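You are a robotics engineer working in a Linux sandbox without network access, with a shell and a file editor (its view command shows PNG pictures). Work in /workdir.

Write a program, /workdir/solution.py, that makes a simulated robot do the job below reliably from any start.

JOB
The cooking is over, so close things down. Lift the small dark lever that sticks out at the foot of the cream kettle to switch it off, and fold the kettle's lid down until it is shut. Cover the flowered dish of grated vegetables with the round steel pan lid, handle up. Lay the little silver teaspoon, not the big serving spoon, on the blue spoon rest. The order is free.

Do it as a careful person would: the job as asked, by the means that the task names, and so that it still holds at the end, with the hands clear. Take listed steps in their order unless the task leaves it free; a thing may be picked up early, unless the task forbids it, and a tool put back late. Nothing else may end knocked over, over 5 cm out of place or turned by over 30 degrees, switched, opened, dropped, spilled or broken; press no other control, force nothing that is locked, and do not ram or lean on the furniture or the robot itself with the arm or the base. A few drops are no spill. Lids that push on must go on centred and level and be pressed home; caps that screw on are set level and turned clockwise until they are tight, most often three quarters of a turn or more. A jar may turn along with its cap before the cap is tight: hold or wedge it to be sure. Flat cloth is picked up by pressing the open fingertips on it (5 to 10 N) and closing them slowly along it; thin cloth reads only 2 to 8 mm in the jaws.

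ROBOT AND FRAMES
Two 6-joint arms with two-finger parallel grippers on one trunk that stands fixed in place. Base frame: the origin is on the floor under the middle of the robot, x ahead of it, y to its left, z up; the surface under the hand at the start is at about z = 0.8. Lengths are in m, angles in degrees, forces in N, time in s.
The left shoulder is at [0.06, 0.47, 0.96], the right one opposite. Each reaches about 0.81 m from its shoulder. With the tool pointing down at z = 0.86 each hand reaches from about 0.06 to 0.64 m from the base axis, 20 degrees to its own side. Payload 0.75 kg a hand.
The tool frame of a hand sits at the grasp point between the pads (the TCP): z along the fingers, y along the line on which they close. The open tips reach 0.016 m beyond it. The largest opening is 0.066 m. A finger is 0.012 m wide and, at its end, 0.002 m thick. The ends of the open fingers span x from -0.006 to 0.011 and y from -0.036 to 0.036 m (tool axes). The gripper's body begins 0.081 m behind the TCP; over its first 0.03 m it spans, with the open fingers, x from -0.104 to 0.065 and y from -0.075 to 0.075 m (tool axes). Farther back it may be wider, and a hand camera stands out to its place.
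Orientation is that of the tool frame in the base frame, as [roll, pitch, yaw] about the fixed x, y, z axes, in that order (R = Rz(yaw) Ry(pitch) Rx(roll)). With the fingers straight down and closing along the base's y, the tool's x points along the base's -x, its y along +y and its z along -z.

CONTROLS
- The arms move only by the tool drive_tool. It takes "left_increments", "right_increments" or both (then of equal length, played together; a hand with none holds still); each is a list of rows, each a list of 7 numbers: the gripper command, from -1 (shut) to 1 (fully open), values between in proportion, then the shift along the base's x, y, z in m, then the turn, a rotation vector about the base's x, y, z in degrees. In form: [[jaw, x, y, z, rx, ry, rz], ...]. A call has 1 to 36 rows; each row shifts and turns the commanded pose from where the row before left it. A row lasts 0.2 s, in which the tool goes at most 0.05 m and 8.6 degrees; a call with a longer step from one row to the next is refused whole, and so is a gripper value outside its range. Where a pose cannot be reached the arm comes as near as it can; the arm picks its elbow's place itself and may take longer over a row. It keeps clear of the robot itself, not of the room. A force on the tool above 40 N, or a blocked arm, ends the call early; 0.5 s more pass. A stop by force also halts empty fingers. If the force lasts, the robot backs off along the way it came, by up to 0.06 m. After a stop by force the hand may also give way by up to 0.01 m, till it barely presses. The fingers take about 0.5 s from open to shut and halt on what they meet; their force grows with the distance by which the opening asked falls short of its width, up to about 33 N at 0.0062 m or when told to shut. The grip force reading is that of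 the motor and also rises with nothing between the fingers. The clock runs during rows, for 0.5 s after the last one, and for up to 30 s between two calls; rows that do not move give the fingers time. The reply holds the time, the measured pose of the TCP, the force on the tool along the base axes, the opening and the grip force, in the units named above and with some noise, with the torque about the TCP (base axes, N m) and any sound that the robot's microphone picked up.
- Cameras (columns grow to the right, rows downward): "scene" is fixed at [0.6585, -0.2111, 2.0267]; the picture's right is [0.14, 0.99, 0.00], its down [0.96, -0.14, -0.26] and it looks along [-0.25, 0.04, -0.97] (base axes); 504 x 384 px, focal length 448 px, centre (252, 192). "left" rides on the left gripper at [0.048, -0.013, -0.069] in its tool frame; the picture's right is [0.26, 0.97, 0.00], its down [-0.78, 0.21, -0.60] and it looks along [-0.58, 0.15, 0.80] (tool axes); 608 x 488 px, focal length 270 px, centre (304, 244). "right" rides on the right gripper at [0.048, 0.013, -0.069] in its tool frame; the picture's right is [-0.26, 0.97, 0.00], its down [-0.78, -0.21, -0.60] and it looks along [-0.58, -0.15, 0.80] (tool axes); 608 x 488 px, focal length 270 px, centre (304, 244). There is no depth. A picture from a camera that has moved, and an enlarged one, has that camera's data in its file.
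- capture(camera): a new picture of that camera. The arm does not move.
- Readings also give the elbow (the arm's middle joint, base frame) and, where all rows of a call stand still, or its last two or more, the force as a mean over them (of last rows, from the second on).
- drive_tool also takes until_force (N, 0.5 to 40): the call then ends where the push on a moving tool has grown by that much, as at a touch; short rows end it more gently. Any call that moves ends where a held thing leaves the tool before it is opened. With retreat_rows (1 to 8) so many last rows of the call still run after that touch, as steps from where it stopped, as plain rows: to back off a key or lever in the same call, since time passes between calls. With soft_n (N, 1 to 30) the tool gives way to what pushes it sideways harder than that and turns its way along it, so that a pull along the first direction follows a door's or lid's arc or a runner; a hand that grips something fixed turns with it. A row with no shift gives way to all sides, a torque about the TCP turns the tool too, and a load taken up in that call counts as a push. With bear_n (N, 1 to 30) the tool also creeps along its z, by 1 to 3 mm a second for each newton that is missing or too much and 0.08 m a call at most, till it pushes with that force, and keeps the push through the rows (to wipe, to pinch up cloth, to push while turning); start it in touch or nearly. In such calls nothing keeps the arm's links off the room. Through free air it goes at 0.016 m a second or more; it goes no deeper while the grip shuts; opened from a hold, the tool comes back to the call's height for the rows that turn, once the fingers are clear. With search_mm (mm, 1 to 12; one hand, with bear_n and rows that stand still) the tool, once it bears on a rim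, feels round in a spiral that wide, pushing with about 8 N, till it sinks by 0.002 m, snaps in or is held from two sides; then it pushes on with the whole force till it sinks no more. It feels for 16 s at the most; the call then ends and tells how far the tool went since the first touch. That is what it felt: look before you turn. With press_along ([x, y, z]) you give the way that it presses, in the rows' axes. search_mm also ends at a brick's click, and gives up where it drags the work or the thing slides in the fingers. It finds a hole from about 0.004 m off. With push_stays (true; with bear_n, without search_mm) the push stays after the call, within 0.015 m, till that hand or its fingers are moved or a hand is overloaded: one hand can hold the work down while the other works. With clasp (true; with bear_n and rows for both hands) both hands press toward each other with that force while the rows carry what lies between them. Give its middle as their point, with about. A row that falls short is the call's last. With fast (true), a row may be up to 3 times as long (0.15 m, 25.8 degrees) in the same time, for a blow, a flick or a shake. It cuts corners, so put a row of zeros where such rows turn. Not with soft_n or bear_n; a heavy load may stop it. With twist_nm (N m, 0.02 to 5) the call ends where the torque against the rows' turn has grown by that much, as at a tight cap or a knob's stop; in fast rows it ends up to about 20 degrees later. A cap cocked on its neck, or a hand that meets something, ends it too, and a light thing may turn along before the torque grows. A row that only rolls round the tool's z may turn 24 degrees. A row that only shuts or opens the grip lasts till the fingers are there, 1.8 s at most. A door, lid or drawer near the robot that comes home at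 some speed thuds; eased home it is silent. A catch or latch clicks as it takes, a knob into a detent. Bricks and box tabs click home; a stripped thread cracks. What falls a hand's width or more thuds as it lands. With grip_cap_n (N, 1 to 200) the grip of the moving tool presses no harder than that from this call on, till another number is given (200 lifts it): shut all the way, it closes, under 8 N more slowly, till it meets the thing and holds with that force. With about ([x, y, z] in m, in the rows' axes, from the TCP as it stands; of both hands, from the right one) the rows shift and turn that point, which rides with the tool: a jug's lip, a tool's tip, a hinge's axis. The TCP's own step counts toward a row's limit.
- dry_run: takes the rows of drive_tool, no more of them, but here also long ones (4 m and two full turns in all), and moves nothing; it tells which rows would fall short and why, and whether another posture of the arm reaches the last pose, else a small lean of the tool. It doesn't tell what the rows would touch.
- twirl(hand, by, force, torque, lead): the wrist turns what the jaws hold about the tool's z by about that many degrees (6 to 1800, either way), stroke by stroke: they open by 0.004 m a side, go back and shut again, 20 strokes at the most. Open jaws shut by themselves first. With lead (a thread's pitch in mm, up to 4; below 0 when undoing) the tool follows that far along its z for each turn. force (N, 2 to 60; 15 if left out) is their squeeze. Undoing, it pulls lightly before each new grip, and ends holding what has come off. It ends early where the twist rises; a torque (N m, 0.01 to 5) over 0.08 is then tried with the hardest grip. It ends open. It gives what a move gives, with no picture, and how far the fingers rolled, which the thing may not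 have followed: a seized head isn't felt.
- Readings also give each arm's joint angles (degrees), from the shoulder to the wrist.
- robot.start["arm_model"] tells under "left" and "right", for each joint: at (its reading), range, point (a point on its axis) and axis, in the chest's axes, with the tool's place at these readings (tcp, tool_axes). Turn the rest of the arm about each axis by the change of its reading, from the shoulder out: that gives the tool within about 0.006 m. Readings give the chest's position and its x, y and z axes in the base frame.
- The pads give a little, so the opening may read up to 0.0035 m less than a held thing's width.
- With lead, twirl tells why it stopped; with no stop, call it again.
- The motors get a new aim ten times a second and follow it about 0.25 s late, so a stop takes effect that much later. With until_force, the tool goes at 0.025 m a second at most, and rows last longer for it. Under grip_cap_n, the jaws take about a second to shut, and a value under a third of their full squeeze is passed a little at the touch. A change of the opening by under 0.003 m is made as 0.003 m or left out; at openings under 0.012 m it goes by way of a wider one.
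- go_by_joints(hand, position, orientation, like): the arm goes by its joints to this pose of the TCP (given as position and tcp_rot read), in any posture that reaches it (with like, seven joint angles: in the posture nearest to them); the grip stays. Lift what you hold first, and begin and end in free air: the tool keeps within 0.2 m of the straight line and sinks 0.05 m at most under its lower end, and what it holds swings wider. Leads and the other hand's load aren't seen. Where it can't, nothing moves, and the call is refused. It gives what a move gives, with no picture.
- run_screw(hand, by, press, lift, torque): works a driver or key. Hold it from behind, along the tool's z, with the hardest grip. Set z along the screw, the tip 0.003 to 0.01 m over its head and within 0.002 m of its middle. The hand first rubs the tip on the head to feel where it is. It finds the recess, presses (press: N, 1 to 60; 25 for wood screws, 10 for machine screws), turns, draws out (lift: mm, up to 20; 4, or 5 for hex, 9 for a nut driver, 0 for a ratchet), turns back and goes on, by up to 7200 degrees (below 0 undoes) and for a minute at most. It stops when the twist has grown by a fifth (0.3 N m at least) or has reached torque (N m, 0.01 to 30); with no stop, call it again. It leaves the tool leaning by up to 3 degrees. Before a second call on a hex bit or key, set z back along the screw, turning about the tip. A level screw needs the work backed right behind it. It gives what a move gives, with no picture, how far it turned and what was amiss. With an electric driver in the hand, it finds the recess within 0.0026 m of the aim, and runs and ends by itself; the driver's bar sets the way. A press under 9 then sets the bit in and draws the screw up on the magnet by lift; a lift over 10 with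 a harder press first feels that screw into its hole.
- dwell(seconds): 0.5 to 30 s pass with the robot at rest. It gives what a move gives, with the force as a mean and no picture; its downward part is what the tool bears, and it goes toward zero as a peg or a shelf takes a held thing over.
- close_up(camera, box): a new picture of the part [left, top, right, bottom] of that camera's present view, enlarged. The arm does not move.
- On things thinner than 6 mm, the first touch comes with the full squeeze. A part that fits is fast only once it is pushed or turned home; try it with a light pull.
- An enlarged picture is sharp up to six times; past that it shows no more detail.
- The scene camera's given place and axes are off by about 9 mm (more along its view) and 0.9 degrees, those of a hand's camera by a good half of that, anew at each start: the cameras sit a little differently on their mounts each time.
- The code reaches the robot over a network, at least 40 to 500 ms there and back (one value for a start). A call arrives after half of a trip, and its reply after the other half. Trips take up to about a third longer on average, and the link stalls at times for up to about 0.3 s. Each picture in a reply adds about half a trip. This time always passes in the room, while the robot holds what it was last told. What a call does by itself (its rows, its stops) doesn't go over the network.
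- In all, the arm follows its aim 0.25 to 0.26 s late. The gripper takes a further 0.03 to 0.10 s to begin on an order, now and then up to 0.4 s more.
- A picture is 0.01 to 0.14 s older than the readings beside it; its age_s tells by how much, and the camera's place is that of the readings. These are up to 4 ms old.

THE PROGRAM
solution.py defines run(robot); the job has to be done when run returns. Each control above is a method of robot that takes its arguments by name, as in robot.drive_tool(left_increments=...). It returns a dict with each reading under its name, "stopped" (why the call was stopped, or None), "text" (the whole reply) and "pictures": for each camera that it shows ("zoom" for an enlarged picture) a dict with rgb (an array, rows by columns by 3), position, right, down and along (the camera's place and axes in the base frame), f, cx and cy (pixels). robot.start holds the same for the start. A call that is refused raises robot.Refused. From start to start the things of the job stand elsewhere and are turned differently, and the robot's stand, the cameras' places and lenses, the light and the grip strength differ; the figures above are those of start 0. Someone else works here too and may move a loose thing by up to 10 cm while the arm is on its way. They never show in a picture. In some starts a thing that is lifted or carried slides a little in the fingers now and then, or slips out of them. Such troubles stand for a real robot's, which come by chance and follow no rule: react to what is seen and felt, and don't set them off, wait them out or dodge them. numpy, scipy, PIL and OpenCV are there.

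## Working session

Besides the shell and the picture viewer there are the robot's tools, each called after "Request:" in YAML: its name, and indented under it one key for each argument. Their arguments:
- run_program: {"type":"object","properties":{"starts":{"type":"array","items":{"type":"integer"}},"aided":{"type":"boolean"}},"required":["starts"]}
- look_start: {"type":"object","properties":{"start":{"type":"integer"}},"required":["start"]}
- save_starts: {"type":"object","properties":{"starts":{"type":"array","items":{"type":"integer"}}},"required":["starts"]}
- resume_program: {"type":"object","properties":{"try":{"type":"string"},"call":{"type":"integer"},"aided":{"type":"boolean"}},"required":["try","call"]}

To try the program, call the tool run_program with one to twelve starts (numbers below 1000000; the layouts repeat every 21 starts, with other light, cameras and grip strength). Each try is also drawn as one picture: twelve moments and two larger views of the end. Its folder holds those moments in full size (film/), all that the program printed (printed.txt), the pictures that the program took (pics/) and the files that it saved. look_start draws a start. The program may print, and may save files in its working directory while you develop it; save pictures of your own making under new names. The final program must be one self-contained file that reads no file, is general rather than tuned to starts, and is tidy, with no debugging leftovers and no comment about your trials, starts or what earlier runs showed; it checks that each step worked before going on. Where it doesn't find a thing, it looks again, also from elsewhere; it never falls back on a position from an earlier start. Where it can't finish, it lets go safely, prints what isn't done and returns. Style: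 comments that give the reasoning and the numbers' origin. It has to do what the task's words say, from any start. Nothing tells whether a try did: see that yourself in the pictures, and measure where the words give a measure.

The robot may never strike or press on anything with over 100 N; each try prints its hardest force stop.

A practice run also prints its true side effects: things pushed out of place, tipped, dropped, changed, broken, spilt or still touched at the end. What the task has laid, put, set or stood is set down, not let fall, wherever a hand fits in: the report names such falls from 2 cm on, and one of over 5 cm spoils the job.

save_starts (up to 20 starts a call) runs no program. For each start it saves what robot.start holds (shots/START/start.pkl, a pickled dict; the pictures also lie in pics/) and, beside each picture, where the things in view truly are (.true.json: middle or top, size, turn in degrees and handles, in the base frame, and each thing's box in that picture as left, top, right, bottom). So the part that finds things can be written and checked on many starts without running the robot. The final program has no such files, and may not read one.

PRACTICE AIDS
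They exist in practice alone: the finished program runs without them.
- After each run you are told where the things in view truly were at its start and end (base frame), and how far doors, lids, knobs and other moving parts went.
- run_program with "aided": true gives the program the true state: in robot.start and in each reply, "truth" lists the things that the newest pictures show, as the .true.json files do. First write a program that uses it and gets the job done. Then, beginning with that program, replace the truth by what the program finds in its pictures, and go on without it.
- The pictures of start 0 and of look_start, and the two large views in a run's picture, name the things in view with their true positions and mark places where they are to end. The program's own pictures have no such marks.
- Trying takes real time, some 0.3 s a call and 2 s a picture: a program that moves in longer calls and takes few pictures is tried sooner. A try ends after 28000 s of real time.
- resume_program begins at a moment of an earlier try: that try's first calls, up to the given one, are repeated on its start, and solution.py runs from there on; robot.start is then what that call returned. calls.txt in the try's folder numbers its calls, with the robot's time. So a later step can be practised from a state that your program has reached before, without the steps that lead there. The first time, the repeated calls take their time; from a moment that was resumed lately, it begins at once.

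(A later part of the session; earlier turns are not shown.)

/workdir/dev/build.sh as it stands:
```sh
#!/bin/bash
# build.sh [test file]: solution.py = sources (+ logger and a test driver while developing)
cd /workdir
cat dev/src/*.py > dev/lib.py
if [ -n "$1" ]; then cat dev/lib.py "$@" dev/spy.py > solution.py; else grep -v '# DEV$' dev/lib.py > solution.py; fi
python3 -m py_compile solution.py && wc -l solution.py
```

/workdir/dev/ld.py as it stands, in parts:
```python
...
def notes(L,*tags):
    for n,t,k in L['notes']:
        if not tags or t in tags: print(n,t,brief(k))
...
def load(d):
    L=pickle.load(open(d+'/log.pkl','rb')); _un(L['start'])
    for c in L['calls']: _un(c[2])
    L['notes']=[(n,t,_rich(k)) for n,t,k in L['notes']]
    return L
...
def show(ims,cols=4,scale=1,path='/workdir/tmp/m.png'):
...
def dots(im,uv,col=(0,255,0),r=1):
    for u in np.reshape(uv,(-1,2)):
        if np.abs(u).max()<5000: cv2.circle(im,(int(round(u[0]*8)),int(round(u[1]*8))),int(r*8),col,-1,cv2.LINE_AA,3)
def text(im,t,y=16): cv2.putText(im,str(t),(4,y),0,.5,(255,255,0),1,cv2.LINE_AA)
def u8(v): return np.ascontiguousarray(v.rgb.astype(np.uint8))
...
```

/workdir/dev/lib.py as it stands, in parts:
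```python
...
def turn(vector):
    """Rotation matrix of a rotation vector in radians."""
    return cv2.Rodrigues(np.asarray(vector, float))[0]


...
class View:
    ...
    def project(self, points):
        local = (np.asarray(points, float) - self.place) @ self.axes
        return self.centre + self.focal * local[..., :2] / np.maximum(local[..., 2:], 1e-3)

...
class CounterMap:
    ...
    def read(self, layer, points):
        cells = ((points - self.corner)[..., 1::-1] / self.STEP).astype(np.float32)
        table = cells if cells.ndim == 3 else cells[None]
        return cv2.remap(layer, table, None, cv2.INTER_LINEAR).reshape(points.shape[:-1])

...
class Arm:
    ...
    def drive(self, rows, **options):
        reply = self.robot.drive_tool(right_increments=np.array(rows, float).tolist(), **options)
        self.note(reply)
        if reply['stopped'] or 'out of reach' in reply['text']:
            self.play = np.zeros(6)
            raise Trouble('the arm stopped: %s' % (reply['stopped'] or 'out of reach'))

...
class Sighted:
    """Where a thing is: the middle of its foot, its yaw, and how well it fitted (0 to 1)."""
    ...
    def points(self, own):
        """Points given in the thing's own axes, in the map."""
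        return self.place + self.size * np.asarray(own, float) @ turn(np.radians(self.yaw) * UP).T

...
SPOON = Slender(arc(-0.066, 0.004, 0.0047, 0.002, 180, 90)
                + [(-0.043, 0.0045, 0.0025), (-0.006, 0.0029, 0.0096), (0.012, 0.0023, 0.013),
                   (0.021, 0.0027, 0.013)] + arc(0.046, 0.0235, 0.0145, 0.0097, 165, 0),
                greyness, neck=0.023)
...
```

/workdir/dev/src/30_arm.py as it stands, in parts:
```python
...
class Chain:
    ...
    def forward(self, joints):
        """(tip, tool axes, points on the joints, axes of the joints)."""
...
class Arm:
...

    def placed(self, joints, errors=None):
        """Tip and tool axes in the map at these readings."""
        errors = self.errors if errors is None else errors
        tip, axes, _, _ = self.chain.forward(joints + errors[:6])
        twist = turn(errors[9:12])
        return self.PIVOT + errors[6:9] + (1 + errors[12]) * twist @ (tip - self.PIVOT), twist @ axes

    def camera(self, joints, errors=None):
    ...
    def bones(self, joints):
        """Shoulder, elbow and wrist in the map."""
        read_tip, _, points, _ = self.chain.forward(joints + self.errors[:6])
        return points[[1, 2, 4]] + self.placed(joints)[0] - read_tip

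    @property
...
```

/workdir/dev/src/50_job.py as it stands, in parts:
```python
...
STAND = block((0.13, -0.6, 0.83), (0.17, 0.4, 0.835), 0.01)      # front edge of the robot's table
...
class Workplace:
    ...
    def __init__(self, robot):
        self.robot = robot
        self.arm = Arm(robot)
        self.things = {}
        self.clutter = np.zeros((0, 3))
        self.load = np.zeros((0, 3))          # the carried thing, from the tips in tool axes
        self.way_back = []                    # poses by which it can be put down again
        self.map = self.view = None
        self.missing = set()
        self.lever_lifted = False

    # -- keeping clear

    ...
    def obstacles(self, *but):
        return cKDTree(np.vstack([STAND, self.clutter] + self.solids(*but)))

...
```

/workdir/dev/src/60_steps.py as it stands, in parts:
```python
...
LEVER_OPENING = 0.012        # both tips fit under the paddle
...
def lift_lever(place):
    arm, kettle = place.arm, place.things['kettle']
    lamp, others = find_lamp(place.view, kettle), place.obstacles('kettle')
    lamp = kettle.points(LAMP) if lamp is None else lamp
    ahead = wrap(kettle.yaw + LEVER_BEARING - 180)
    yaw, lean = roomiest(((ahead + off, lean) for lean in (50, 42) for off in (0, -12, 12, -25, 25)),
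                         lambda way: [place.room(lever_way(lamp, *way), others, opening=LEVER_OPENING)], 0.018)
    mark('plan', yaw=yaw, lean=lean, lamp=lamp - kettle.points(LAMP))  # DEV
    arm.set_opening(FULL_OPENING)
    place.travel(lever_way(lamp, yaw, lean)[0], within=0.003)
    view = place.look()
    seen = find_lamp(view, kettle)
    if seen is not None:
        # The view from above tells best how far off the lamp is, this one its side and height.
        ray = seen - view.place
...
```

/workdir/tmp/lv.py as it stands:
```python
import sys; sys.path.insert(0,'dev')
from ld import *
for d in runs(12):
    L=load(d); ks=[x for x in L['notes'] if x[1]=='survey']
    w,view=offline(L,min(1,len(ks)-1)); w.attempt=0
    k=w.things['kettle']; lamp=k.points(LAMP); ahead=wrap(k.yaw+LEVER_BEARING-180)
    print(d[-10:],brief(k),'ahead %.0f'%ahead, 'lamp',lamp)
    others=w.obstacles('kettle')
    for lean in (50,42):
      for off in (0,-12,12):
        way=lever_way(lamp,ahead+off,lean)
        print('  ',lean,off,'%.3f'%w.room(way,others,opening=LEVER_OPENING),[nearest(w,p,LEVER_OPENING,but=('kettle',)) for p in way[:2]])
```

View /workdir/tmp/m.png

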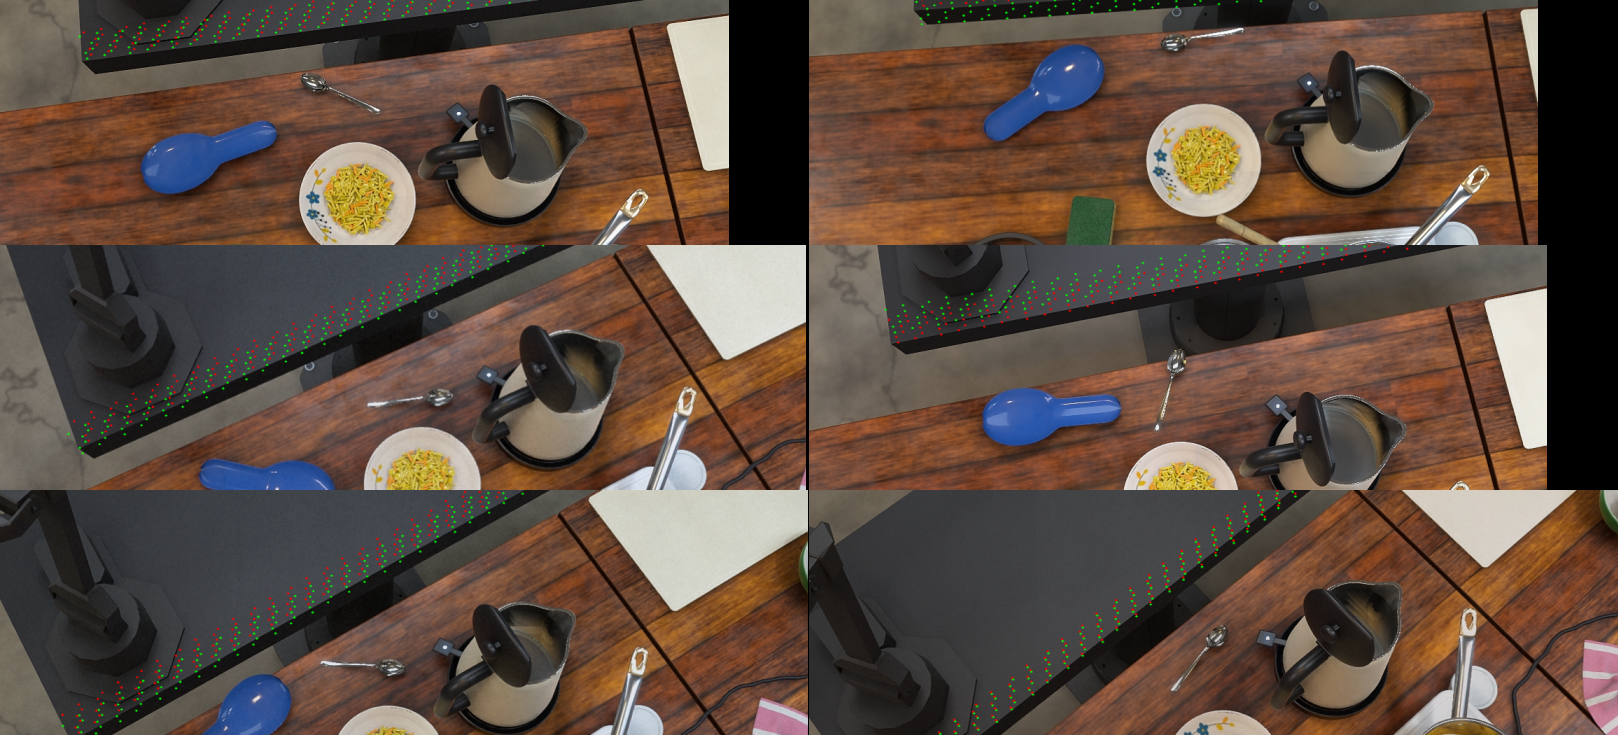

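```bash
cd /workdir; python3 - <<'E'
import re
def sub(f,a,b,n=1):
    s=open(f).read(); assert s.count(a)>=1,(f,a); open(f,'w').write(s.replace(a,b) if n==0 else s.replace(a,b,n))
sub('dev/src/30_arm.py','''    def placed(self, joints, errors=None):
        """Tip and tool axes in the map at these readings."""
        errors = self.errors if errors is None else errors
        tip, axes, _, _ = self.chain.forward(joints + errors[:6])
        twist = turn(errors[9:12])
        return self.PIVOT + errors[6:9] + (1 + errors[12]) * twist @ (tip - self.PIVOT), twist @ axes
''','''    def in_map(self, points, errors=None):
        """Points of the base frame in the map."""
        errors = self.errors if errors is None else errors
        return self.PIVOT + errors[6:9] + (1 + errors[12]) * (points - self.PIVOT) @ turn(errors[9:12]).T

    def placed(self, joints, errors=None):
        """Tip and tool axes in the map at these readings."""
        errors = self.errors if errors is None else errors
        tip, axes, _, _ = self.chain.forward(joints + errors[:6])
        return self.in_map(tip, errors), turn(errors[9:12]) @ axes
''')
sub('dev/src/30_arm.py','''        read_tip, _, points, _ = self.chain.forward(joints + self.errors[:6])
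        return points[[1, 2, 4]] + self.placed(joints)[0] - read_tip
''','''        return self.in_map(self.chain.forward(joints + self.errors[:6])[2][[1, 2, 4]])
''')
sub('dev/src/50_job.py','np.vstack([STAND, self.clutter]','np.vstack([self.arm.in_map(STAND), self.clutter]')
sub('dev/src/50_job.py','''        self.lever_lifted = False
''','''        self.lever_lifted = False
        self.attempt = 0                      # how often the present step has been tried before
''')
sub('dev/src/60_steps.py','others, opening=LEVER_OPENING)], 0.018)','others, opening=LEVER_OPENING)], 0.008)')
E
dev/build.sh dev/t_0.py; python3 tmp/lv.py 2>&1 | sed 's/np.float64//g; s/array//g' | grep -E "start|50 0" | cut -c1-100
```

```text
1625 solution.py
012_start0 (0.439 0.043 0.800 y91 s0.83 o82) ahead 31 lamp [ 0.345 -0.013  0.833]
   50 0 0.022 [({}, ([ 69,  18, 113, -52,  29,  82])), ({'stand': (19, ((0.17), (-0.065), (0.835)))}
012_start5 (0.410 0.083 0.800 y92 s0.74 o82) ahead 32 lamp [0.3174 0.0252 0.833 ]
   50 0 0.021 [({}, ([ 71,  23, 103, -46,  33,  76])), ({'stand': (3, ((0.17), (-0.026), (0.835)))},
012_start7 (0.434 0.097 0.800 y90 s0.91 o82) ahead 30 lamp [0.3399 0.0425 0.833 ]
   50 0 0.026 [({}, ([ 71,  24, 102, -43,  34,  83])), ({'stand': (15, ((0.17), (-0.016), (0.835)))}
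12_start11 (0.493 0.036 0.800 y90 s0.63 o82) ahead 30 lamp [ 0.3989 -0.0188  0.833 ]
   50 0 0.026 [({}, ([ 66,  20, 108, -52,  27,  75])), ({}, ([  67,   30,  112, -105,   26,  129]))]
12_start18 (0.427 0.032 0.800 y92 s0.78 o82) ahead 32 lamp [ 0.3344 -0.0262  0.833 ]
   50 0 0.026 [({}, ([ 68,  16, 114, -49,  28,  78])), ({'stand': (13, ((0.17), (-0.085), (0.835)))}
12_start19 (0.427 0.093 0.800 y92 s0.76 o82) ahead 32 lamp [0.3342 0.0355 0.833 ]
   50 0 0.014 [({}, ([ 73,  25, 101, -49,  34,  75])), ({'stand': (13, ((0.17), (-0.016), (0.835)))}
```

Request:
run_program:
  starts: [0,5,1,2,3,6,8,9,10,12,13,14]
  aided: true

```text
start 0: the program ran to its end; ended at 208 s after 123 calls; force stops 0; side effects: none; picture: runs/013_start0/film.png
truly, at the start (base frame, m): kettle switch middle [0.344, -0.025, 0.829], turned to 14.0 degrees (shut 0.0, open 14.0); kettle lid middle [0.441, -0.023, 1.072], turned to 81.7 degrees (shut 0.0, open 82.0); steel pan lid middle [0.66, -0.182, 0.817], turned -90.0 degrees; flowered bowl middle [0.46, -0.2, 0.825], turned -90.0 degrees; teaspoon middle [0.281, -0.203, 0.807], turned -123.0 degrees; spoon rest middle [0.349, -0.418, 0.814], turned -77.0 degrees; place mat middle [0.362, 0.555, 0.803], turned -90.0 degrees; kettle middle [0.44, -0.002, 0.914], turned -90.0 degrees
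truly, at the end (base frame, m): kettle switch middle [0.348, -0.022, 0.838], turned to 0.0 degrees (shut 0.0, open 14.0); kettle lid middle [0.446, 0.029, 1.015], turned to -0.0 degrees (shut 0.0, open 82.0); steel pan lid middle [0.46, -0.2, 0.862], turned -85.0 degrees; flowered bowl middle [0.46, -0.2, 0.825], turned -90.0 degrees; teaspoon middle [0.34, -0.426, 0.816], turned -97.0 degrees; spoon rest middle [0.349, -0.418, 0.814], turned -77.0 degrees; place mat middle [0.362, 0.555, 0.803], turned -90.0 degrees
truly, parts that move: kettle switch turns from 0 (shut) to 14 (open) degrees: 14 at the start, -0 to 14 on the way, 0 at the end; kettle lid turns from 0 (shut) to 82 (open) degrees: 81.7 at the start, -0 to 81.8 on the way, -0 at the end; small plate knob turns from 0 (shut) to -250 (open) degrees: -0 at the start, -0 to -0 on the way, -0 at the end; large plate knob turns from 0 (shut) to -250 (open) degrees: -0 at the start, -0 to -0 on the way, -0 at the end
the teaspoon on the rest: the spoon is no longer where it was
calls 123 pics 63 cpu 54

start 5: the program ran to its end; ended at 187 s after 110 calls; force stops 0; side effects: none; picture: runs/013_start5/film.png
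truly, at the start (base frame, m): kettle switch middle [0.344, 0.025, 0.829], turned to 14.0 degrees (shut 0.0, open 14.0); kettle lid middle [0.441, 0.027, 1.072], turned to 81.7 degrees (shut 0.0, open 82.0); steel pan lid middle [0.66, -0.132, 0.817], turned -90.0 degrees; flowered bowl middle [0.46, -0.15, 0.825], turned -90.0 degrees; teaspoon middle [0.247, -0.137, 0.807], turned -82.0 degrees; spoon rest middle [0.33, -0.399, 0.814], turned 122.0 degrees; place mat middle [0.362, 0.605, 0.803], turned -90.0 degrees; kettle middle [0.44, 0.048, 0.914], turned -90.0 degrees
truly, at the end (base frame, m): kettle switch middle [0.347, 0.026, 0.838], turned to 0.0 degrees (shut 0.0, open 14.0); kettle lid middle [0.444, 0.078, 1.015], turned to -0.0 degrees (shut 0.0, open 82.0); steel pan lid middle [0.46, -0.15, 0.862], turned -67.0 degrees; flowered bowl middle [0.46, -0.15, 0.825], turned -90.0 degrees; teaspoon middle [0.33, -0.389, 0.817], turned 123.0 degrees; spoon rest middle [0.33, -0.399, 0.814], turned 122.0 degrees; place mat middle [0.362, 0.605, 0.803], turned -90.0 degrees
truly, parts that move: kettle switch turns from 0 (shut) to 14 (open) degrees: 14 at the start, -0 to 14 on the way, 0 at the end; kettle lid turns from 0 (shut) to 82 (open) degrees: 81.7 at the start, -0 to 81.9 on the way, -0 at the end; small plate knob turns from 0 (shut) to -250 (open) degrees: -0 at the start, -0 to -0 on the way, -0 at the end; large plate knob turns from 0 (shut) to -250 (open) degrees: -0 at the start, -0 to -0 on the way, -0 at the end
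calls 110 pics 55 cpu 47

start 1: the program ran to its end; ended at 201 s after 100 calls; force stops 0; side effects: none; picture: runs/013_start1/film.png
truly, at the start (base frame, m): kettle switch middle [0.344, 0.075, 0.829], turned to 14.0 degrees (shut 0.0, open 14.0); kettle lid middle [0.441, 0.077, 1.072], turned to 81.7 degrees (shut 0.0, open 82.0); steel pan lid middle [0.66, -0.082, 0.817], turned -90.0 degrees; flowered bowl middle [0.426, -0.12, 0.825], turned 92.0 degrees; teaspoon middle [0.294, -0.045, 0.807], turned -83.0 degrees; spoon rest middle [0.369, -0.384, 0.814], turned 138.0 degrees; place mat middle [0.362, 0.655, 0.803], turned -90.0 degrees; kettle middle [0.44, 0.099, 0.914], turned -90.0 degrees
truly, at the end (base frame, m): kettle switch middle [0.346, 0.077, 0.838], turned to 0.0 degrees (shut 0.0, open 14.0); kettle lid middle [0.444, 0.128, 1.015], turned to -0.0 degrees (shut 0.0, open 82.0); steel pan lid middle [0.426, -0.121, 0.862], turned -66.0 degrees; flowered bowl middle [0.426, -0.12, 0.825], turned 92.0 degrees; teaspoon middle [0.367, -0.374, 0.817], turned 137.0 degrees; spoon rest middle [0.369, -0.384, 0.814], turned 138.0 degrees; place mat middle [0.362, 0.655, 0.803], turned -90.0 degrees
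truly, parts that move: kettle switch turns from 0 (shut) to 14 (open) degrees: 14 at the start, 0 to 14 on the way, 0 at the end; kettle lid turns from 0 (shut) to 82 (open) degrees: 81.7 at the start, -0 to 81.9 on the way, -0 at the end; small plate knob turns from 0 (shut) to -250 (open) degrees: -0 at the start, -0 to -0 on the way, -0 at the end; utensil drawer slides from 0 (shut) to 330 (open) mm: 0 at the start, 0 to 0 on the way, 0 at the end; large plate knob turns from 0 (shut) to -250 (open) degrees: -0 at the start, -0 to -0 on the way, -0 at the end
calls 100 pics 45 cpu 44

start 2: the program ran to its end; ended at 54 s after 31 calls; force stops 0; side effects: none; picture: runs/013_start2/film.png
truly, at the start (base frame, m): kettle switch middle [0.344, 0.075, 0.829], turned to 14.0 degrees (shut 0.0, open 14.0); kettle lid middle [0.441, 0.077, 1.072], turned to 81.7 degrees (shut 0.0, open 82.0); steel pan lid middle [0.66, -0.082, 0.817], turned -90.0 degrees; flowered bowl middle [0.46, -0.1, 0.825], turned -90.0 degrees; teaspoon middle [0.299, -0.051, 0.807], turned 111.0 degrees; spoon rest middle [0.39, -0.357, 0.814], turned -77.0 degrees; place mat middle [0.362, 0.655, 0.803], turned -90.0 degrees; kettle middle [0.44, 0.098, 0.914], turned -90.0 degrees
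truly, at the end (base frame, m): kettle switch middle [0.344, 0.075, 0.829], turned to 14.0 degrees (shut 0.0, open 14.0); kettle lid middle [0.441, 0.077, 1.072], turned to 81.7 degrees (shut 0.0, open 82.0); steel pan lid middle [0.66, -0.082, 0.817], turned -90.0 degrees; flowered bowl middle [0.46, -0.1, 0.825], turned -90.0 degrees; teaspoon middle [0.289, -0.107, 0.807], turned 109.0 degrees; spoon rest middle [0.39, -0.357, 0.814], turned -77.0 degrees; kettle middle [0.44, 0.098, 0.914], turned -90.0 degrees; kettle base middle [0.44, 0.13, 0.811], turned -90.0 degrees; sponge middle [0.55, -0.28, 0.816]; place mat middle [0.362, 0.655, 0.803], turned -90.0 degrees; broad wooden spoon middle [0.639, 0.03, 0.973], turned -117.0 degrees
truly, parts that move: kettle switch turns from 0 (shut) to 14 (open) degrees: 14 at the start, 14 to 14 on the way, 14 at the end; kettle lid turns from 0 (shut) to 82 (open) degrees: 81.7 at the start, 81.7 to 81.7 on the way, 81.7 at the end; small plate knob turns from 0 (shut) to -250 (open) degrees: -0 at the start, -0 to -0 on the way, -0 at the end
the teaspoon on the rest: the arm stopped: stopped in row 5 (right hand): the held thing left the tool; the commande
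Traceback (most recent call last):
  File "solution.py", line 1622, in run
    try: _run(Spy(robot))
         ~~~~^^^^^^^^^^^^
  File "solution.py", line 1590, in run
    place.travel(ASIDE)
    ~~~~~~~~~~~~^^^^^^^
  File "solution.py", line 1206, in travel
    self.arm.move(*self.way(self.arm.pose, goal, self.obstacles(*but)), speed=speed, within=within)
                   ~~~~~~~~^^^^^^^^^^^^^^^^^^^^^^^^^^^^^^^^^^^^^^^^^^^
  File "solution.py", line 1202, in way
    a, b = roomiest(pairs, lambda p: itertools.starmap(leg, ((0, p[0]), (p[1], last), p)), ROOMY, 0.006)
           ~~~~~~~~^^^^^^^^^^^^^^^^^^^^^^^^^^^^^^^^^^^^^^^^^^^^^^^^^^^^^^^^^^^^^^^^^^^^^^^^^^^^^^^^^^^^^
  File "solution.py", line 1125, in roomiest
    raise Trouble('the hand finds no room')
<run_path>.Trouble: the hand finds no room

calls 31 pics 15 cpu 17

start 3: the program ran to its end; ended at 191 s after 127 calls; force stops 0; side effects: none; picture: runs/013_start3/film.png
truly, at the start (base frame, m): kettle switch middle [0.394, -0.025, 0.829], turned to 14.0 degrees (shut 0.0, open 14.0); kettle lid middle [0.491, -0.023, 1.072], turned to 81.7 degrees (shut 0.0, open 82.0); steel pan lid middle [0.71, -0.182, 0.817], turned -90.0 degrees; flowered bowl middle [0.51, -0.2, 0.825], turned -90.0 degrees; teaspoon middle [0.314, -0.176, 0.807], turned -99.0 degrees; spoon rest middle [0.422, -0.421, 0.814], turned 79.0 degrees; place mat middle [0.412, 0.555, 0.803], turned -90.0 degrees; kettle middle [0.49, -0.001, 0.914], turned -90.0 degrees
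truly, at the end (base frame, m): kettle switch middle [0.396, -0.023, 0.838], turned to 0.0 degrees (shut 0.0, open 14.0); kettle lid middle [0.494, 0.028, 1.015], turned to -0.0 degrees (shut 0.0, open 82.0); steel pan lid middle [0.508, -0.2, 0.862], turned -86.0 degrees; flowered bowl middle [0.51, -0.2, 0.825], turned -90.0 degrees; teaspoon middle [0.429, -0.416, 0.817], turned 80.0 degrees; spoon rest middle [0.422, -0.421, 0.814], turned 79.0 degrees; place mat middle [0.412, 0.555, 0.803], turned -90.0 degrees
truly, parts that move: kettle switch turns from 0 (shut) to 14 (open) degrees: 14 at the start, -0 to 14 on the way, 0 at the end; kettle lid turns from 0 (shut) to 82 (open) degrees: 81.7 at the start, -0 to 81.8 on the way, -0 at the end; small plate knob turns from 0 (shut) to -250 (open) degrees: -0 at the start, -0 to -0 on the way, -0 at the end
calls 127 pics 72 cpu 52

start 6: the program ran to its end; ended at 191 s after 121 calls; force stops 0; side effects: none; picture: runs/013_start6/film.png
truly, at the start (base frame, m): kettle switch middle [0.344, 0.025, 0.829], turned to 14.0 degrees (shut 0.0, open 14.0); kettle lid middle [0.441, 0.027, 1.072], turned to 81.7 degrees (shut 0.0, open 82.0); steel pan lid middle [0.66, -0.132, 0.817], turned -90.0 degrees; flowered bowl middle [0.46, -0.15, 0.825], turned -90.0 degrees; teaspoon middle [0.275, -0.126, 0.807], turned 63.0 degrees; spoon rest middle [0.329, -0.426, 0.814], turned 70.0 degrees; place mat middle [0.362, 0.605, 0.803], turned -90.0 degrees; kettle middle [0.44, 0.048, 0.914], turned -90.0 degrees
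truly, at the end (base frame, m): kettle switch middle [0.346, 0.026, 0.838], turned to 0.0 degrees (shut 0.0, open 14.0); kettle lid middle [0.443, 0.078, 1.015], turned to -0.0 degrees (shut 0.0, open 82.0); steel pan lid middle [0.46, -0.15, 0.862], turned -65.0 degrees; flowered bowl middle [0.46, -0.15, 0.825], turned -90.0 degrees; teaspoon middle [0.338, -0.42, 0.817], turned 69.0 degrees; spoon rest middle [0.329, -0.426, 0.814], turned 70.0 degrees; place mat middle [0.362, 0.605, 0.803], turned -90.0 degrees
truly, parts that move: kettle switch turns from 0 (shut) to 14 (open) degrees: 14 at the start, -0 to 14 on the way, 0 at the end; kettle lid turns from 0 (shut) to 82 (open) degrees: 81.7 at the start, -0 to 81.8 on the way, -0 at the end; small plate knob turns from 0 (shut) to -250 (open) degrees: -0 at the start, -0 to -0 on the way, -0 at the end
the teaspoon on the rest: the spoon is no longer where it was
calls 121 pics 65 cpu 56

start 8: the program ran to its end; ended at 173 s after 110 calls; force stops 0; side effects: none; picture: runs/013_start8/film.png
truly, at the start (base frame, m): kettle switch middle [0.344, 0.025, 0.829], turned to 14.0 degrees (shut 0.0, open 14.0); kettle lid middle [0.441, 0.027, 1.072], turned to 81.7 degrees (shut 0.0, open 82.0); steel pan lid middle [0.66, -0.132, 0.817], turned -90.0 degrees; flowered bowl middle [0.46, -0.15, 0.825], turned -90.0 degrees; teaspoon middle [0.307, -0.111, 0.807], turned -122.0 degrees; spoon rest middle [0.358, -0.349, 0.814], turned -8.0 degrees; place mat middle [0.362, 0.605, 0.803], turned -90.0 degrees; kettle middle [0.44, 0.049, 0.914], turned -90.0 degrees
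truly, at the end (base frame, m): kettle switch middle [0.346, 0.029, 0.838], turned to 0.0 degrees (shut 0.0, open 14.0); kettle lid middle [0.445, 0.079, 1.015], turned to -0.0 degrees (shut 0.0, open 82.0); steel pan lid middle [0.461, -0.15, 0.862], turned -85.0 degrees; flowered bowl middle [0.46, -0.15, 0.825], turned -90.0 degrees; teaspoon middle [0.361, -0.356, 0.817], turned -8.0 degrees; spoon rest middle [0.358, -0.349, 0.814], turned -8.0 degrees; place mat middle [0.362, 0.605, 0.803], turned -90.0 degrees
truly, parts that move: kettle switch turns from 0 (shut) to 14 (open) degrees: 14 at the start, 0 to 14 on the way, 0 at the end; kettle lid turns from 0 (shut) to 82 (open) degrees: 81.7 at the start, -0 to 81.9 on the way, -0 at the end; small plate knob turns from 0 (shut) to -250 (open) degrees: -0 at the start, -0 to -0 on the way, -0 at the end
calls 110 pics 55 cpu 47

start 9: the program ran to its end; ended at 238 s after 157 calls; force stops 0; side effects: none; picture: runs/013_start9/film.png
truly, at the start (base frame, m): kettle switch middle [0.344, 0.075, 0.829], turned to 14.0 degrees (shut 0.0, open 14.0); kettle lid middle [0.441, 0.077, 1.072], turned to 81.7 degrees (shut 0.0, open 82.0); steel pan lid middle [0.66, -0.082, 0.817], turned -90.0 degrees; flowered bowl middle [0.46, -0.1, 0.825], turned -90.0 degrees; teaspoon middle [0.246, -0.001, 0.807], turned 95.0 degrees; spoon rest middle [0.351, -0.258, 0.814], turned 177.0 degrees; place mat middle [0.362, 0.655, 0.803], turned -90.0 degrees
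truly, at the end (base frame, m): kettle switch middle [0.349, 0.075, 0.838], turned to 0.0 degrees (shut 0.0, open 14.0); kettle lid middle [0.445, 0.128, 1.015], turned to -0.0 degrees (shut 0.0, open 82.0); steel pan lid middle [0.461, -0.101, 0.862], turned -107.0 degrees; flowered bowl middle [0.46, -0.1, 0.825], turned -90.0 degrees; teaspoon middle [0.341, -0.252, 0.817], turned 177.0 degrees; spoon rest middle [0.351, -0.258, 0.814], turned 177.0 degrees; place mat middle [0.362, 0.655, 0.803], turned -90.0 degrees
truly, parts that move: kettle switch turns from 0 (shut) to 14 (open) degrees: 14 at the start, -0 to 14 on the way, 0 at the end; kettle lid turns from 0 (shut) to 82 (open) degrees: 81.7 at the start, -0 to 81.9 on the way, -0 at the end; small plate knob turns from 0 (shut) to -250 (open) degrees: -0 at the start, -0 to -0 on the way, -0 at the end; utensil drawer slides from 0 (shut) to 330 (open) mm: 0 at the start, 0 to 0 on the way, 0 at the end; large plate knob turns from 0 (shut) to -250 (open) degrees: -0 at the start, -0 to -0 on the way, -0 at the end
the dish covered: the arm stopped: stopped in row 4 (right hand): the held thing left the tool; the commande
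calls 157 pics 85 cpu 67

start 10: the program ran to its end; ended at 295 s after 179 calls; force stops 0; side effects: none; picture: runs/013_start10/film.png
truly, at the start (base frame, m): kettle switch middle [0.344, -0.025, 0.829], turned to 14.0 degrees (shut 0.0, open 14.0); kettle lid middle [0.441, -0.023, 1.072], turned to 81.7 degrees (shut 0.0, open 82.0); steel pan lid middle [0.66, -0.182, 0.817], turned -90.0 degrees; flowered bowl middle [0.46, -0.2, 0.825], turned -90.0 degrees; teaspoon middle [0.281, -0.242, 0.807], turned 142.0 degrees; spoon rest middle [0.335, -0.409, 0.814], turned -171.0 degrees; place mat middle [0.362, 0.555, 0.803], turned -90.0 degrees
truly, at the end (base frame, m): kettle switch middle [0.347, -0.023, 0.838], turned to 0.0 degrees (shut 0.0, open 14.0); kettle lid middle [0.445, 0.029, 1.015], turned to -0.0 degrees (shut 0.0, open 82.0); steel pan lid middle [0.46, -0.197, 0.862], turned -88.0 degrees; flowered bowl middle [0.46, -0.2, 0.825], turned -90.0 degrees; teaspoon middle [0.326, -0.402, 0.817], turned -173.0 degrees; spoon rest middle [0.335, -0.409, 0.814], turned -171.0 degrees; place mat middle [0.362, 0.555, 0.803], turned -90.0 degrees
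truly, parts that move: kettle switch turns from 0 (shut) to 14 (open) degrees: 14 at the start, -0 to 14 on the way, 0 at the end; kettle lid turns from 0 (shut) to 82 (open) degrees: 81.7 at the start, -0 to 81.9 on the way, -0 at the end; small plate knob turns from 0 (shut) to -250 (open) degrees: -0 at the start, -0 to -0 on the way, -0 at the end; large plate knob turns from 0 (shut) to -250 (open) degrees: -0 at the start, -0 to -0 on the way, -0 at the end
the teaspoon on the rest: the spoon is no longer where it was
the dish covered: the arm stopped: stopped in row 4 (right hand): the held thing left the tool; the commande
calls 179 pics 97 cpu 76

start 12: the program ran to its end; ended at 204 s after 100 calls; force stops 0; side effects: none; picture: runs/013_start12/film.png
truly, at the start (base frame, m): kettle switch middle [0.344, 0.025, 0.829], turned to 14.0 degrees (shut 0.0, open 14.0); kettle lid middle [0.441, 0.027, 1.072], turned to 81.7 degrees (shut 0.0, open 82.0); steel pan lid middle [0.66, -0.132, 0.817], turned -90.0 degrees; flowered bowl middle [0.46, -0.15, 0.825], turned -90.0 degrees; teaspoon middle [0.319, -0.138, 0.807], turned -78.0 degrees; spoon rest middle [0.393, -0.424, 0.814], turned -77.0 degrees; place mat middle [0.362, 0.605, 0.803], turned -90.0 degrees; kettle middle [0.44, 0.048, 0.914], turned -90.0 degrees
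truly, at the end (base frame, m): kettle switch middle [0.347, 0.028, 0.838], turned to 0.0 degrees (shut 0.0, open 14.0); kettle lid middle [0.445, 0.079, 1.015], turned to -0.0 degrees (shut 0.0, open 82.0); steel pan lid middle [0.461, -0.151, 0.862], turned -65.0 degrees; flowered bowl middle [0.46, -0.15, 0.825], turned -90.0 degrees; teaspoon middle [0.389, -0.435, 0.817], turned -78.0 degrees; spoon rest middle [0.393, -0.424, 0.814], turned -77.0 degrees; place mat middle [0.362, 0.605, 0.803], turned -90.0 degrees
truly, parts that move: kettle switch turns from 0 (shut) to 14 (open) degrees: 14 at the start, 0 to 14 on the way, 0 at the end; kettle lid turns from 0 (shut) to 82 (open) degrees: 81.7 at the start, -0 to 81.8 on the way, -0 at the end; small plate knob turns from 0 (shut) to -250 (open) degrees: -0 at the start, -0 to -0 on the way, -0 at the end
calls 100 pics 45 cpu 46

start 13: the program ran to its end; ended at 179 s after 101 calls; force stops 0; side effects: none; picture: runs/013_start13/film.png
truly, at the start (base frame, m): kettle switch middle [0.344, 0.025, 0.829], turned to 14.0 degrees (shut 0.0, open 14.0); kettle lid middle [0.441, 0.027, 1.072], turned to 81.7 degrees (shut 0.0, open 82.0); steel pan lid middle [0.66, -0.132, 0.817], turned -90.0 degrees; flowered bowl middle [0.46, -0.15, 0.825], turned -90.0 degrees; teaspoon middle [0.274, -0.156, 0.807], turned -90.0 degrees; spoon rest middle [0.323, -0.422, 0.814], turned -125.0 degrees; place mat middle [0.362, 0.605, 0.803], turned -90.0 degrees; kettle middle [0.44, 0.048, 0.914], turned -90.0 degrees
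truly, at the end (base frame, m): kettle switch middle [0.346, 0.025, 0.838], turned to 0.0 degrees (shut 0.0, open 14.0); kettle lid middle [0.444, 0.077, 1.015], turned to -0.0 degrees (shut 0.0, open 82.0); steel pan lid middle [0.458, -0.151, 0.862], turned -69.0 degrees; flowered bowl middle [0.46, -0.15, 0.825], turned -90.0 degrees; teaspoon middle [0.313, -0.426, 0.817], turned -125.0 degrees; spoon rest middle [0.323, -0.422, 0.814], turned -125.0 degrees; place mat middle [0.362, 0.605, 0.803], turned -90.0 degrees
truly, parts that move: kettle switch turns from 0 (shut) to 14 (open) degrees: 14 at the start, 0 to 14 on the way, 0 at the end; kettle lid turns from 0 (shut) to 82 (open) degrees: 81.7 at the start, -0 to 81.9 on the way, -0 at the end; small plate knob turns from 0 (shut) to -250 (open) degrees: -0 at the start, -0 to -0 on the way, -0 at the end; large plate knob turns from 0 (shut) to -250 (open) degrees: -0 at the start, -0 to -0 on the way, -0 at the end
calls 101 pics 47 cpu 45

start 14: the program ran to its end; ended at 202 s after 115 calls; force stops 0; side effects: none; picture: runs/013_start14/film.png
truly, at the start (base frame, m): kettle switch middle [0.344, 0.025, 0.829], turned to 14.0 degrees (shut 0.0, open 14.0); kettle lid middle [0.441, 0.027, 1.072], turned to 81.7 degrees (shut 0.0, open 82.0); steel pan lid middle [0.66, -0.132, 0.817], turned -90.0 degrees; flowered bowl middle [0.46, -0.15, 0.825], turned -90.0 degrees; teaspoon middle [0.309, -0.144, 0.807], turned -88.0 degrees; spoon rest middle [0.333, -0.383, 0.814], turned -112.0 degrees; kettle middle [0.44, 0.048, 0.914], turned -90.0 degrees; place mat middle [0.362, 0.605, 0.803], turned -90.0 degrees
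truly, at the end (base frame, m): kettle switch middle [0.348, 0.026, 0.838], turned to 0.0 degrees (shut 0.0, open 14.0); kettle lid middle [0.445, 0.078, 1.015], turned to -0.0 degrees (shut 0.0, open 82.0); steel pan lid middle [0.46, -0.149, 0.862], turned -69.0 degrees; flowered bowl middle [0.46, -0.15, 0.825], turned -90.0 degrees; teaspoon middle [0.324, -0.386, 0.817], turned -112.0 degrees; spoon rest middle [0.333, -0.383, 0.814], turned -112.0 degrees; place mat middle [0.362, 0.605, 0.803], turned -90.0 degrees
truly, parts that move: kettle switch turns from 0 (shut) to 14 (open) degrees: 14 at the start, -0 to 14 on the way, 0 at the end; kettle lid turns from 0 (shut) to 82 (open) degrees: 81.7 at the start, -0 to 81.8 on the way, -0 at the end; small plate knob turns from 0 (shut) to -250 (open) degrees: -0 at the start, -0 to -0 on the way, -0 at the end; large plate knob turns from 0 (shut) to -250 (open) degrees: -0 at the start, -0 to -0 on the way, -0 at the end
calls 115 pics 57 cpu 49
```

```bash
cd /workdir; python3 - <<'E'
import sys; sys.path.insert(0,'dev')
from ld import *
for s in (2,0):
    L=load('runs/013_start%d'%s); print('---',s); notes(L,'survey','plan','pick','grip','rest','down','trouble','room')
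    if s==2:
        for n,c in enumerate(L['calls'][-5:]): print(c[0],len(c[1].get('right_increments',[])),c[2].get('text','')[:600].replace('\n',' | '))
E
```

```text
--- 2
8 survey things=spoon=(0.280 -0.052 0.800 y111 s0.58) rest=(0.372 -0.358 0.800 y283 s0.91) dish=(0.442 -0.102 0.800 y0 s1.00) lid=(0.640 -0.084 0.800 y40 s0.65) kettle=(0.421 0.130 0.800 y92 s0.84 o82) stirrer=(0.607 -0.003 0.800 y64 s0.84) missing=set() errors=[0.,0.,0.,0.,0.,0.,0.,0.,0.,0.,0.,0.,0.,0.,0.,0.]
8 room room=0.025
10 room room=0.025
12 room room=0.025
14 room room=0.025
16 room room=0.01
16 plan grip=[0.003,0.,0.004,0.,0.,-0.] seat=(0.372 -0.369 0.811 y-77 s0.00)
17 room room=0.025
20 pick name=spoon score=0.7757 d=[-0.001,0.001,0.] yaw=0.07001 tip=[0.277,-0.05,0.85]
24 pick name=spoon score=0.7358 d=[-0.001,0.002,0.] yaw=0.06999 tip=[0.279,-0.046,0.824]
26 pick name=spoon score=0.7269 d=[-0.,0.001,0.] yaw=0.06705 tip=[0.278,-0.047,0.804]
27 grip name=spoon opening=0.0046 tip=[0.,-0.002,-0.001]
29 room room=0.025
30 trouble t=the arm stopped: stopped in row 5 (right hand): the held thing left the tool; the commande
drive_tool 2 time: 47.7 | left_position: [0.3004, 0.4705, 1.1578] | left_tcp_rot: [180.0, -0.4, -180.0] | left_contact_force: [1.7, 0.4, 1.1] | left_mean force: [0.65, 0.03, 0.35] | left_moment: [-0.04, -0.03, 0.01] | left_width: 0.066 | left_finger_force: 0.0 | left_joint angles: [-0.1, -19.3, 0.0, 90.9, 0.0, 108.9, -0.1] | left_elbow: [0.0169, 0.4702, 1.2629] | right_position: [0.3012, -0.0479, 0.817] | right_tcp_rot: [-179.4, -4.5, -66.5] | right_contact_force: [-6.9, -13.1, 3.3] | right_mean force: [-4.05, -9.87, 4.11] | right_moment: [0.41, -0.12, 0.05] | right_width: 0.0046 | right_finger_force: 26.8 | right_joint angles: [61.9, 37.8
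drive_tool 5 time: 49.3 | left_position: [0.3003, 0.4705, 1.1578] | left_tcp_rot: [180.0, -0.4, -180.0] | left_contact_force: [0.2, -0.5, 0.5] | left_moment: [-0.01, 0.01, 0.01] | left_width: 0.066 | left_finger_force: 0.1 | left_joint angles: [-0.1, -19.3, 0.0, 90.9, 0.0, 108.9, -0.1] | left_elbow: [0.0169, 0.4702, 1.2629] | right_position: [0.3013, -0.0459, 0.8546] | right_tcp_rot: [-179.7, -4.8, -66.8] | right_contact_force: [-0.5, 0.1, -8.0] | right_moment: [0.3, -0.27, 0.03] | right_width: 0.0046 | right_finger_force: 26.7 | right_joint angles: [61.9, 35.1, 0.0, 77.9, -4.2, 69.8, -49.8] | right_elbow: [0.1641, -0.2751, 1.171] | right 
capture 0 taken
drive_tool 36 time: 51.9 | left_position: [0.3003, 0.4705, 1.1578] | left_tcp_rot: [180.0, -0.4, -180.0] | left_contact_force: [0.4, 1.2, 0.0] | left_moment: [-0.02, -0.05, 0.05] | left_width: 0.066 | left_finger_force: 0.0 | left_joint angles: [-0.1, -19.3, 0.0, 90.9, 0.0, 108.9, -0.1] | left_elbow: [0.0169, 0.4702, 1.2629] | right_position: [0.269, -0.1108, 0.8822] | right_tcp_rot: [-179.6, -4.4, -66.4] | right_contact_force: [-2.7, -3.5, -0.5] | right_moment: [0.17, -0.19, 0.06] | right_width: 0.0 | right_finger_force: 21.0 | right_joint angles: [61.6, 20.0, 0.0, 97.8, -4.2, 64.7, -50.2] | right_elbow: [0.136, -0.3301, 1.221] | right joi
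drive_tool 5 time: 53.5 | left_position: [0.3003, 0.4705, 1.1578] | left_tcp_rot: [180.0, -0.4, -180.0] | left_contact_force: [0.3, 1.6, 0.3] | left_moment: [0.02, -0.02, 0.02] | left_width: 0.066 | left_finger_force: 0.0 | left_joint angles: [-0.1, -19.3, 0.0, 90.9, 0.0, 108.9, -0.1] | left_elbow: [0.0169, 0.4702, 1.2629] | right_position: [0.2698, -0.1104, 0.9185] | right_tcp_rot: [179.9, -5.0, -66.5] | right_contact_force: [0.2, 0.5, -9.4] | right_moment: [0.29, -0.21, 0.03] | right_width: 0.0 | right_finger_force: 21.6 | right_joint angles: [61.6, 17.8, 0.0, 93.8, -4.1, 71.7, -50.5] | right_elbow: [0.13, -0.3398, 1.2281] | right joints
--- 0
8 survey things=spoon=(0.279 -0.194 0.800 y238 s0.69) rest=(0.349 -0.411 0.800 y283 s0.83) dish=(0.460 -0.190 0.800 y0 s1.00) lid=(0.662 -0.172 0.800 y43 s0.59) kettle=(0.439 0.043 0.800 y91 s0.82 o82) stirrer=(0.623 -0.094 0.800 y63 s0.81) missing=set() errors=[0.,0.,0.,0.,0.,0.,0.,0.,0.,0.,0.,0.,0.,0.,0.,0.]
8 room room=0.025
10 room room=0.025
12 room room=0.025
14 room room=0.025
16 room room=0.01
16 plan grip=[0.003,0.,0.004,0.,0.,-180.] seat=(0.349 -0.422 0.811 y283 s0.00)
17 room room=0.025
20 pick name=spoon score=0.06267 d=[0.002,-0.001,0.] yaw=-1.108 tip=[0.278,-0.197,0.853]
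20 trouble t=the spoon is no longer where it was
21 room room=0.025
29 survey things=spoon=(0.353 -0.200 0.800 y243 s0.48) rest=(0.349 -0.411 0.800 y283 s0.83) dish=(0.460 -0.190 0.800 y0 s0.99) lid=(0.662 -0.172 0.800 y43 s0.59) kettle=(0.439 0.043 0.800 y91 s0.83 o82) stirrer=(0.623 -0.094 0.800 y63 s0.81) missing=set() errors=[0.004,0.005,-0.015,-0.004,-0.003,-0.031,-0.004,0.008,-0.,0.,0.001,-0.002,0.005,-0.017,0.008,-0.001]
29 room room=0.01
29 plan grip=[0.003,0.,0.007,-23.335,23.335,-180.] seat=(0.349 -0.422 0.811 y283 s0.00)
30 room room=0.025
33 pick name=spoon score=0.6175 d=[0.003,-0.001,0.] yaw=0.1164 tip=[0.326,-0.209,0.849]
37 pick name=spoon score=0.592 d=[-0.002,-0.006,0.] yaw=-4.566 tip=[0.343,-0.205,0.824]
39 pick name=spoon score=0.3638 d=[-0.002,0.002,0.] yaw=-2.104 tip=[0.353,-0.208,0.808]
40 grip name=spoon opening=0.0016 tip=[0.002,-0.,0.001]
42 room room=0.025
45 rest score=0.9079 d=[-0.001,0.004,0.] yaw=-0.2693
47 down tip=[0.001,-0.001,0.001] force=[3.2, -1.6, 5.7]
49 room room=0.025
57 survey things=spoon=(0.337 -0.421 0.800 y263 s0.76) rest=(0.349 -0.411 0.800 y283 s0.83) dish=(0.460 -0.190 0.800 y0 s1.00) lid=(0.662 -0.172 0.800 y43 s0.59) kettle=(0.439 0.043 0.800 y91 s0.74 o82) stirrer=(0.623 -0.094 0.800 y63 s0.81) missing=set() errors=[0.003,0.006,-0.008,-0.005,-0.01,-0.031,-0.004,0.009,0.002,0.001,0.001,-0.002,0.007,-0.017,0.007,-0.001]
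57 room room=0.008
57 plan yaw=30.66 lean=50 lamp=[0.,-0.,-0.]
58 room room=0.025
70 room room=0.025
78 survey things=spoon=(0.337 -0.421 0.800 y263 s0.75) rest=(0.349 -0.412 0.800 y283 s0.83) dish=(0.460 -0.190 0.800 y0 s1.00) lid=(0.662 -0.172 0.800 y43 s0.58) kettle=(0.443 0.045 0.800 y90 s0.65 o82) stirrer=(0.623 -0.094 0.800 y63 s0.81) missing=set() errors=[0.003,0.006,-0.008,-0.005,-0.01,-0.031,-0.004,0.009,0.002,0.001,0.001,-0.002,0.007,-0.017,0.007,-0.001]
78 room room=0.025
78 plan hand=(-20, 45)
79 room room=0.025
83 room room=0.025
91 survey things=spoon=(0.337 -0.421 0.800 y263 s0.76) rest=(0.349 -0.411 0.800 y283 s0.83) dish=(0.460 -0.190 0.800 y0 s1.00) lid=(0.662 -0.172 0.800 y43 s0.59) kettle=(0.444 0.045 0.800 y90 s0.79 o0) stirrer=(0.623 -0.094 0.800 y63 s0.81) missing=set() errors=[0.003,0.006,-0.008,-0.005,-0.01,-0.031,-0.004,0.009,0.002,0.001,0.001,-0.002,0.007,-0.017,0.007,-0.001]
91 room room=0.02
91 room room=0.02
91 room room=0.015
91 plan grip=[0.008,0.001,0.023,44.316,7.814,0.] swing=0 slide=[0.016,-0.089,0.003]
92 room room=0.025
97 pick name=lid score=0.8241 d=[0.001,0.001,0.] yaw=0 tip=[0.645,-0.194,0.859]
100 pick name=lid score=0.762 d=[0.,0.,0.] yaw=0 tip=[0.658,-0.176,0.838]
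102 pick name=lid score=0.7152 d=[0.,0.,0.] yaw=0 tip=[0.666,-0.164,0.824]
103 grip name=lid opening=0.0051 tip=[-0.001,0.001,0.]
113 down tip=[-0.,-0.001,0.001] force=[-0.6, -0.8, 5.2]
115 room room=0.025
123 survey things=spoon=(0.337 -0.421 0.800 y263 s0.76) rest=(0.349 -0.411 0.800 y283 s0.83) dish=(0.460 -0.190 0.800 y0 s0.97) lid=(0.460 -0.190 0.845 y46 s0.59) kettle=(0.444 0.045 0.800 y90 s0.79 o0) stirrer=(0.627 -0.087 0.800 y63 s0.87) missing=set() errors=[0.004,0.005,-0.008,-0.005,-0.01,-0.03,-0.004,0.009,0.001,0.001,0.001,-0.002,0.007,-0.017,0.008,-0.001]
```

View /workdir/runs/013_start2/film.png

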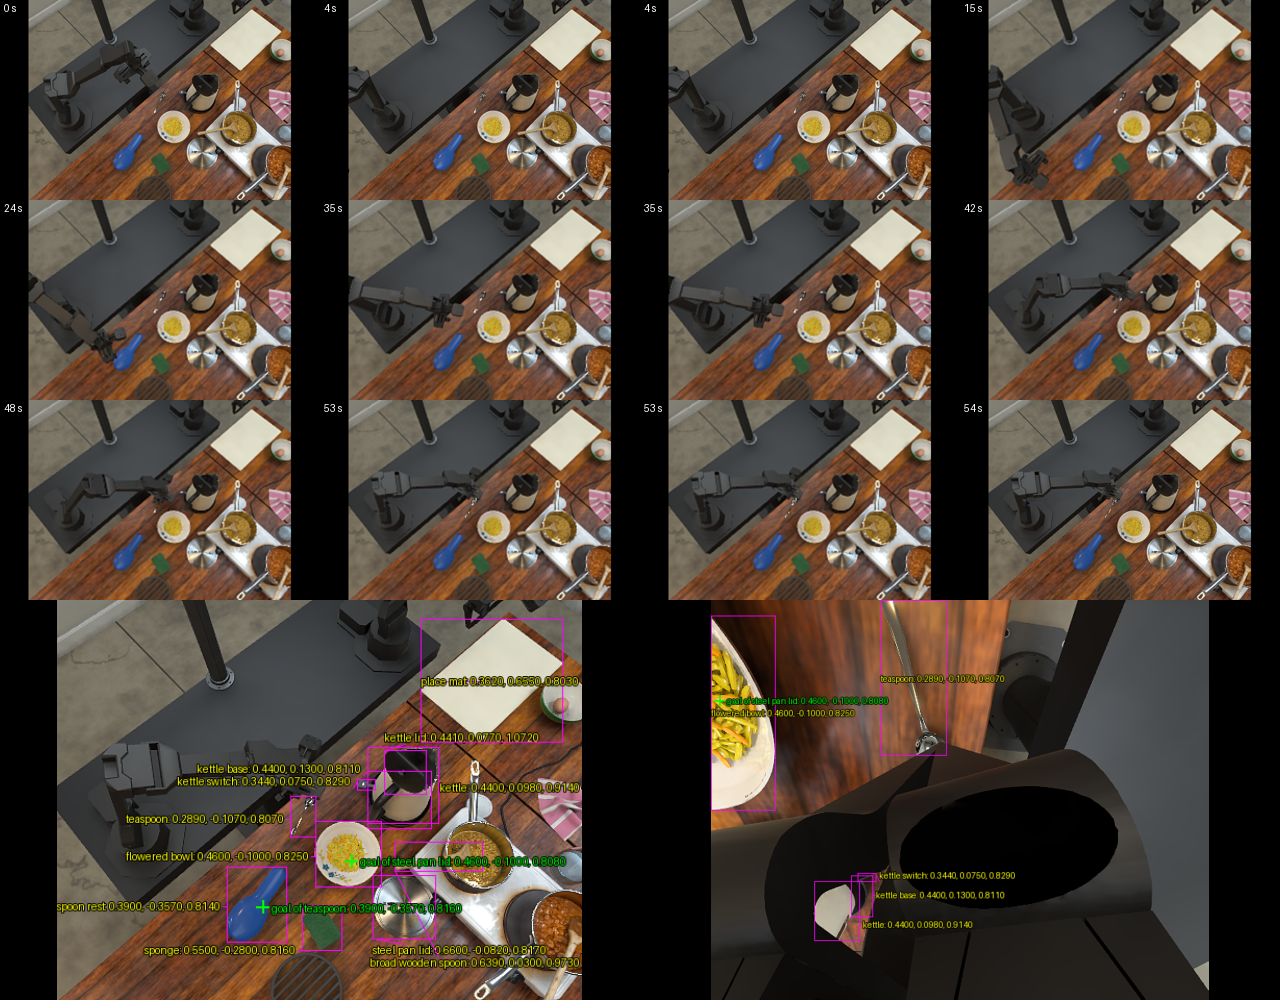

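```bash
cd /workdir; python3 - <<'E'
import sys; sys.path.insert(0,'dev')
from ld import *
L=load('runs/013_start0'); ims=[]
S=[k for n,t,k in L['notes'] if t=='survey']; th=S[1]['things']['spoon']
for n,t,k in L['notes']:
    if 29<n<50 and 'view' in k:
        v=k['view']; im=u8(v)
        if t=='pick':
            dots(im,v.project(th.points(SPOON.edge)),(0,255,0))
            th=Sighted(th.place+k['d'],th.yaw+k['yaw']); dots(im,v.project(th.points(SPOON.edge)),(255,0,0))
        text(im,t); ims.append(im)
show(ims,3,1)
E
```

```text
(no output)
```

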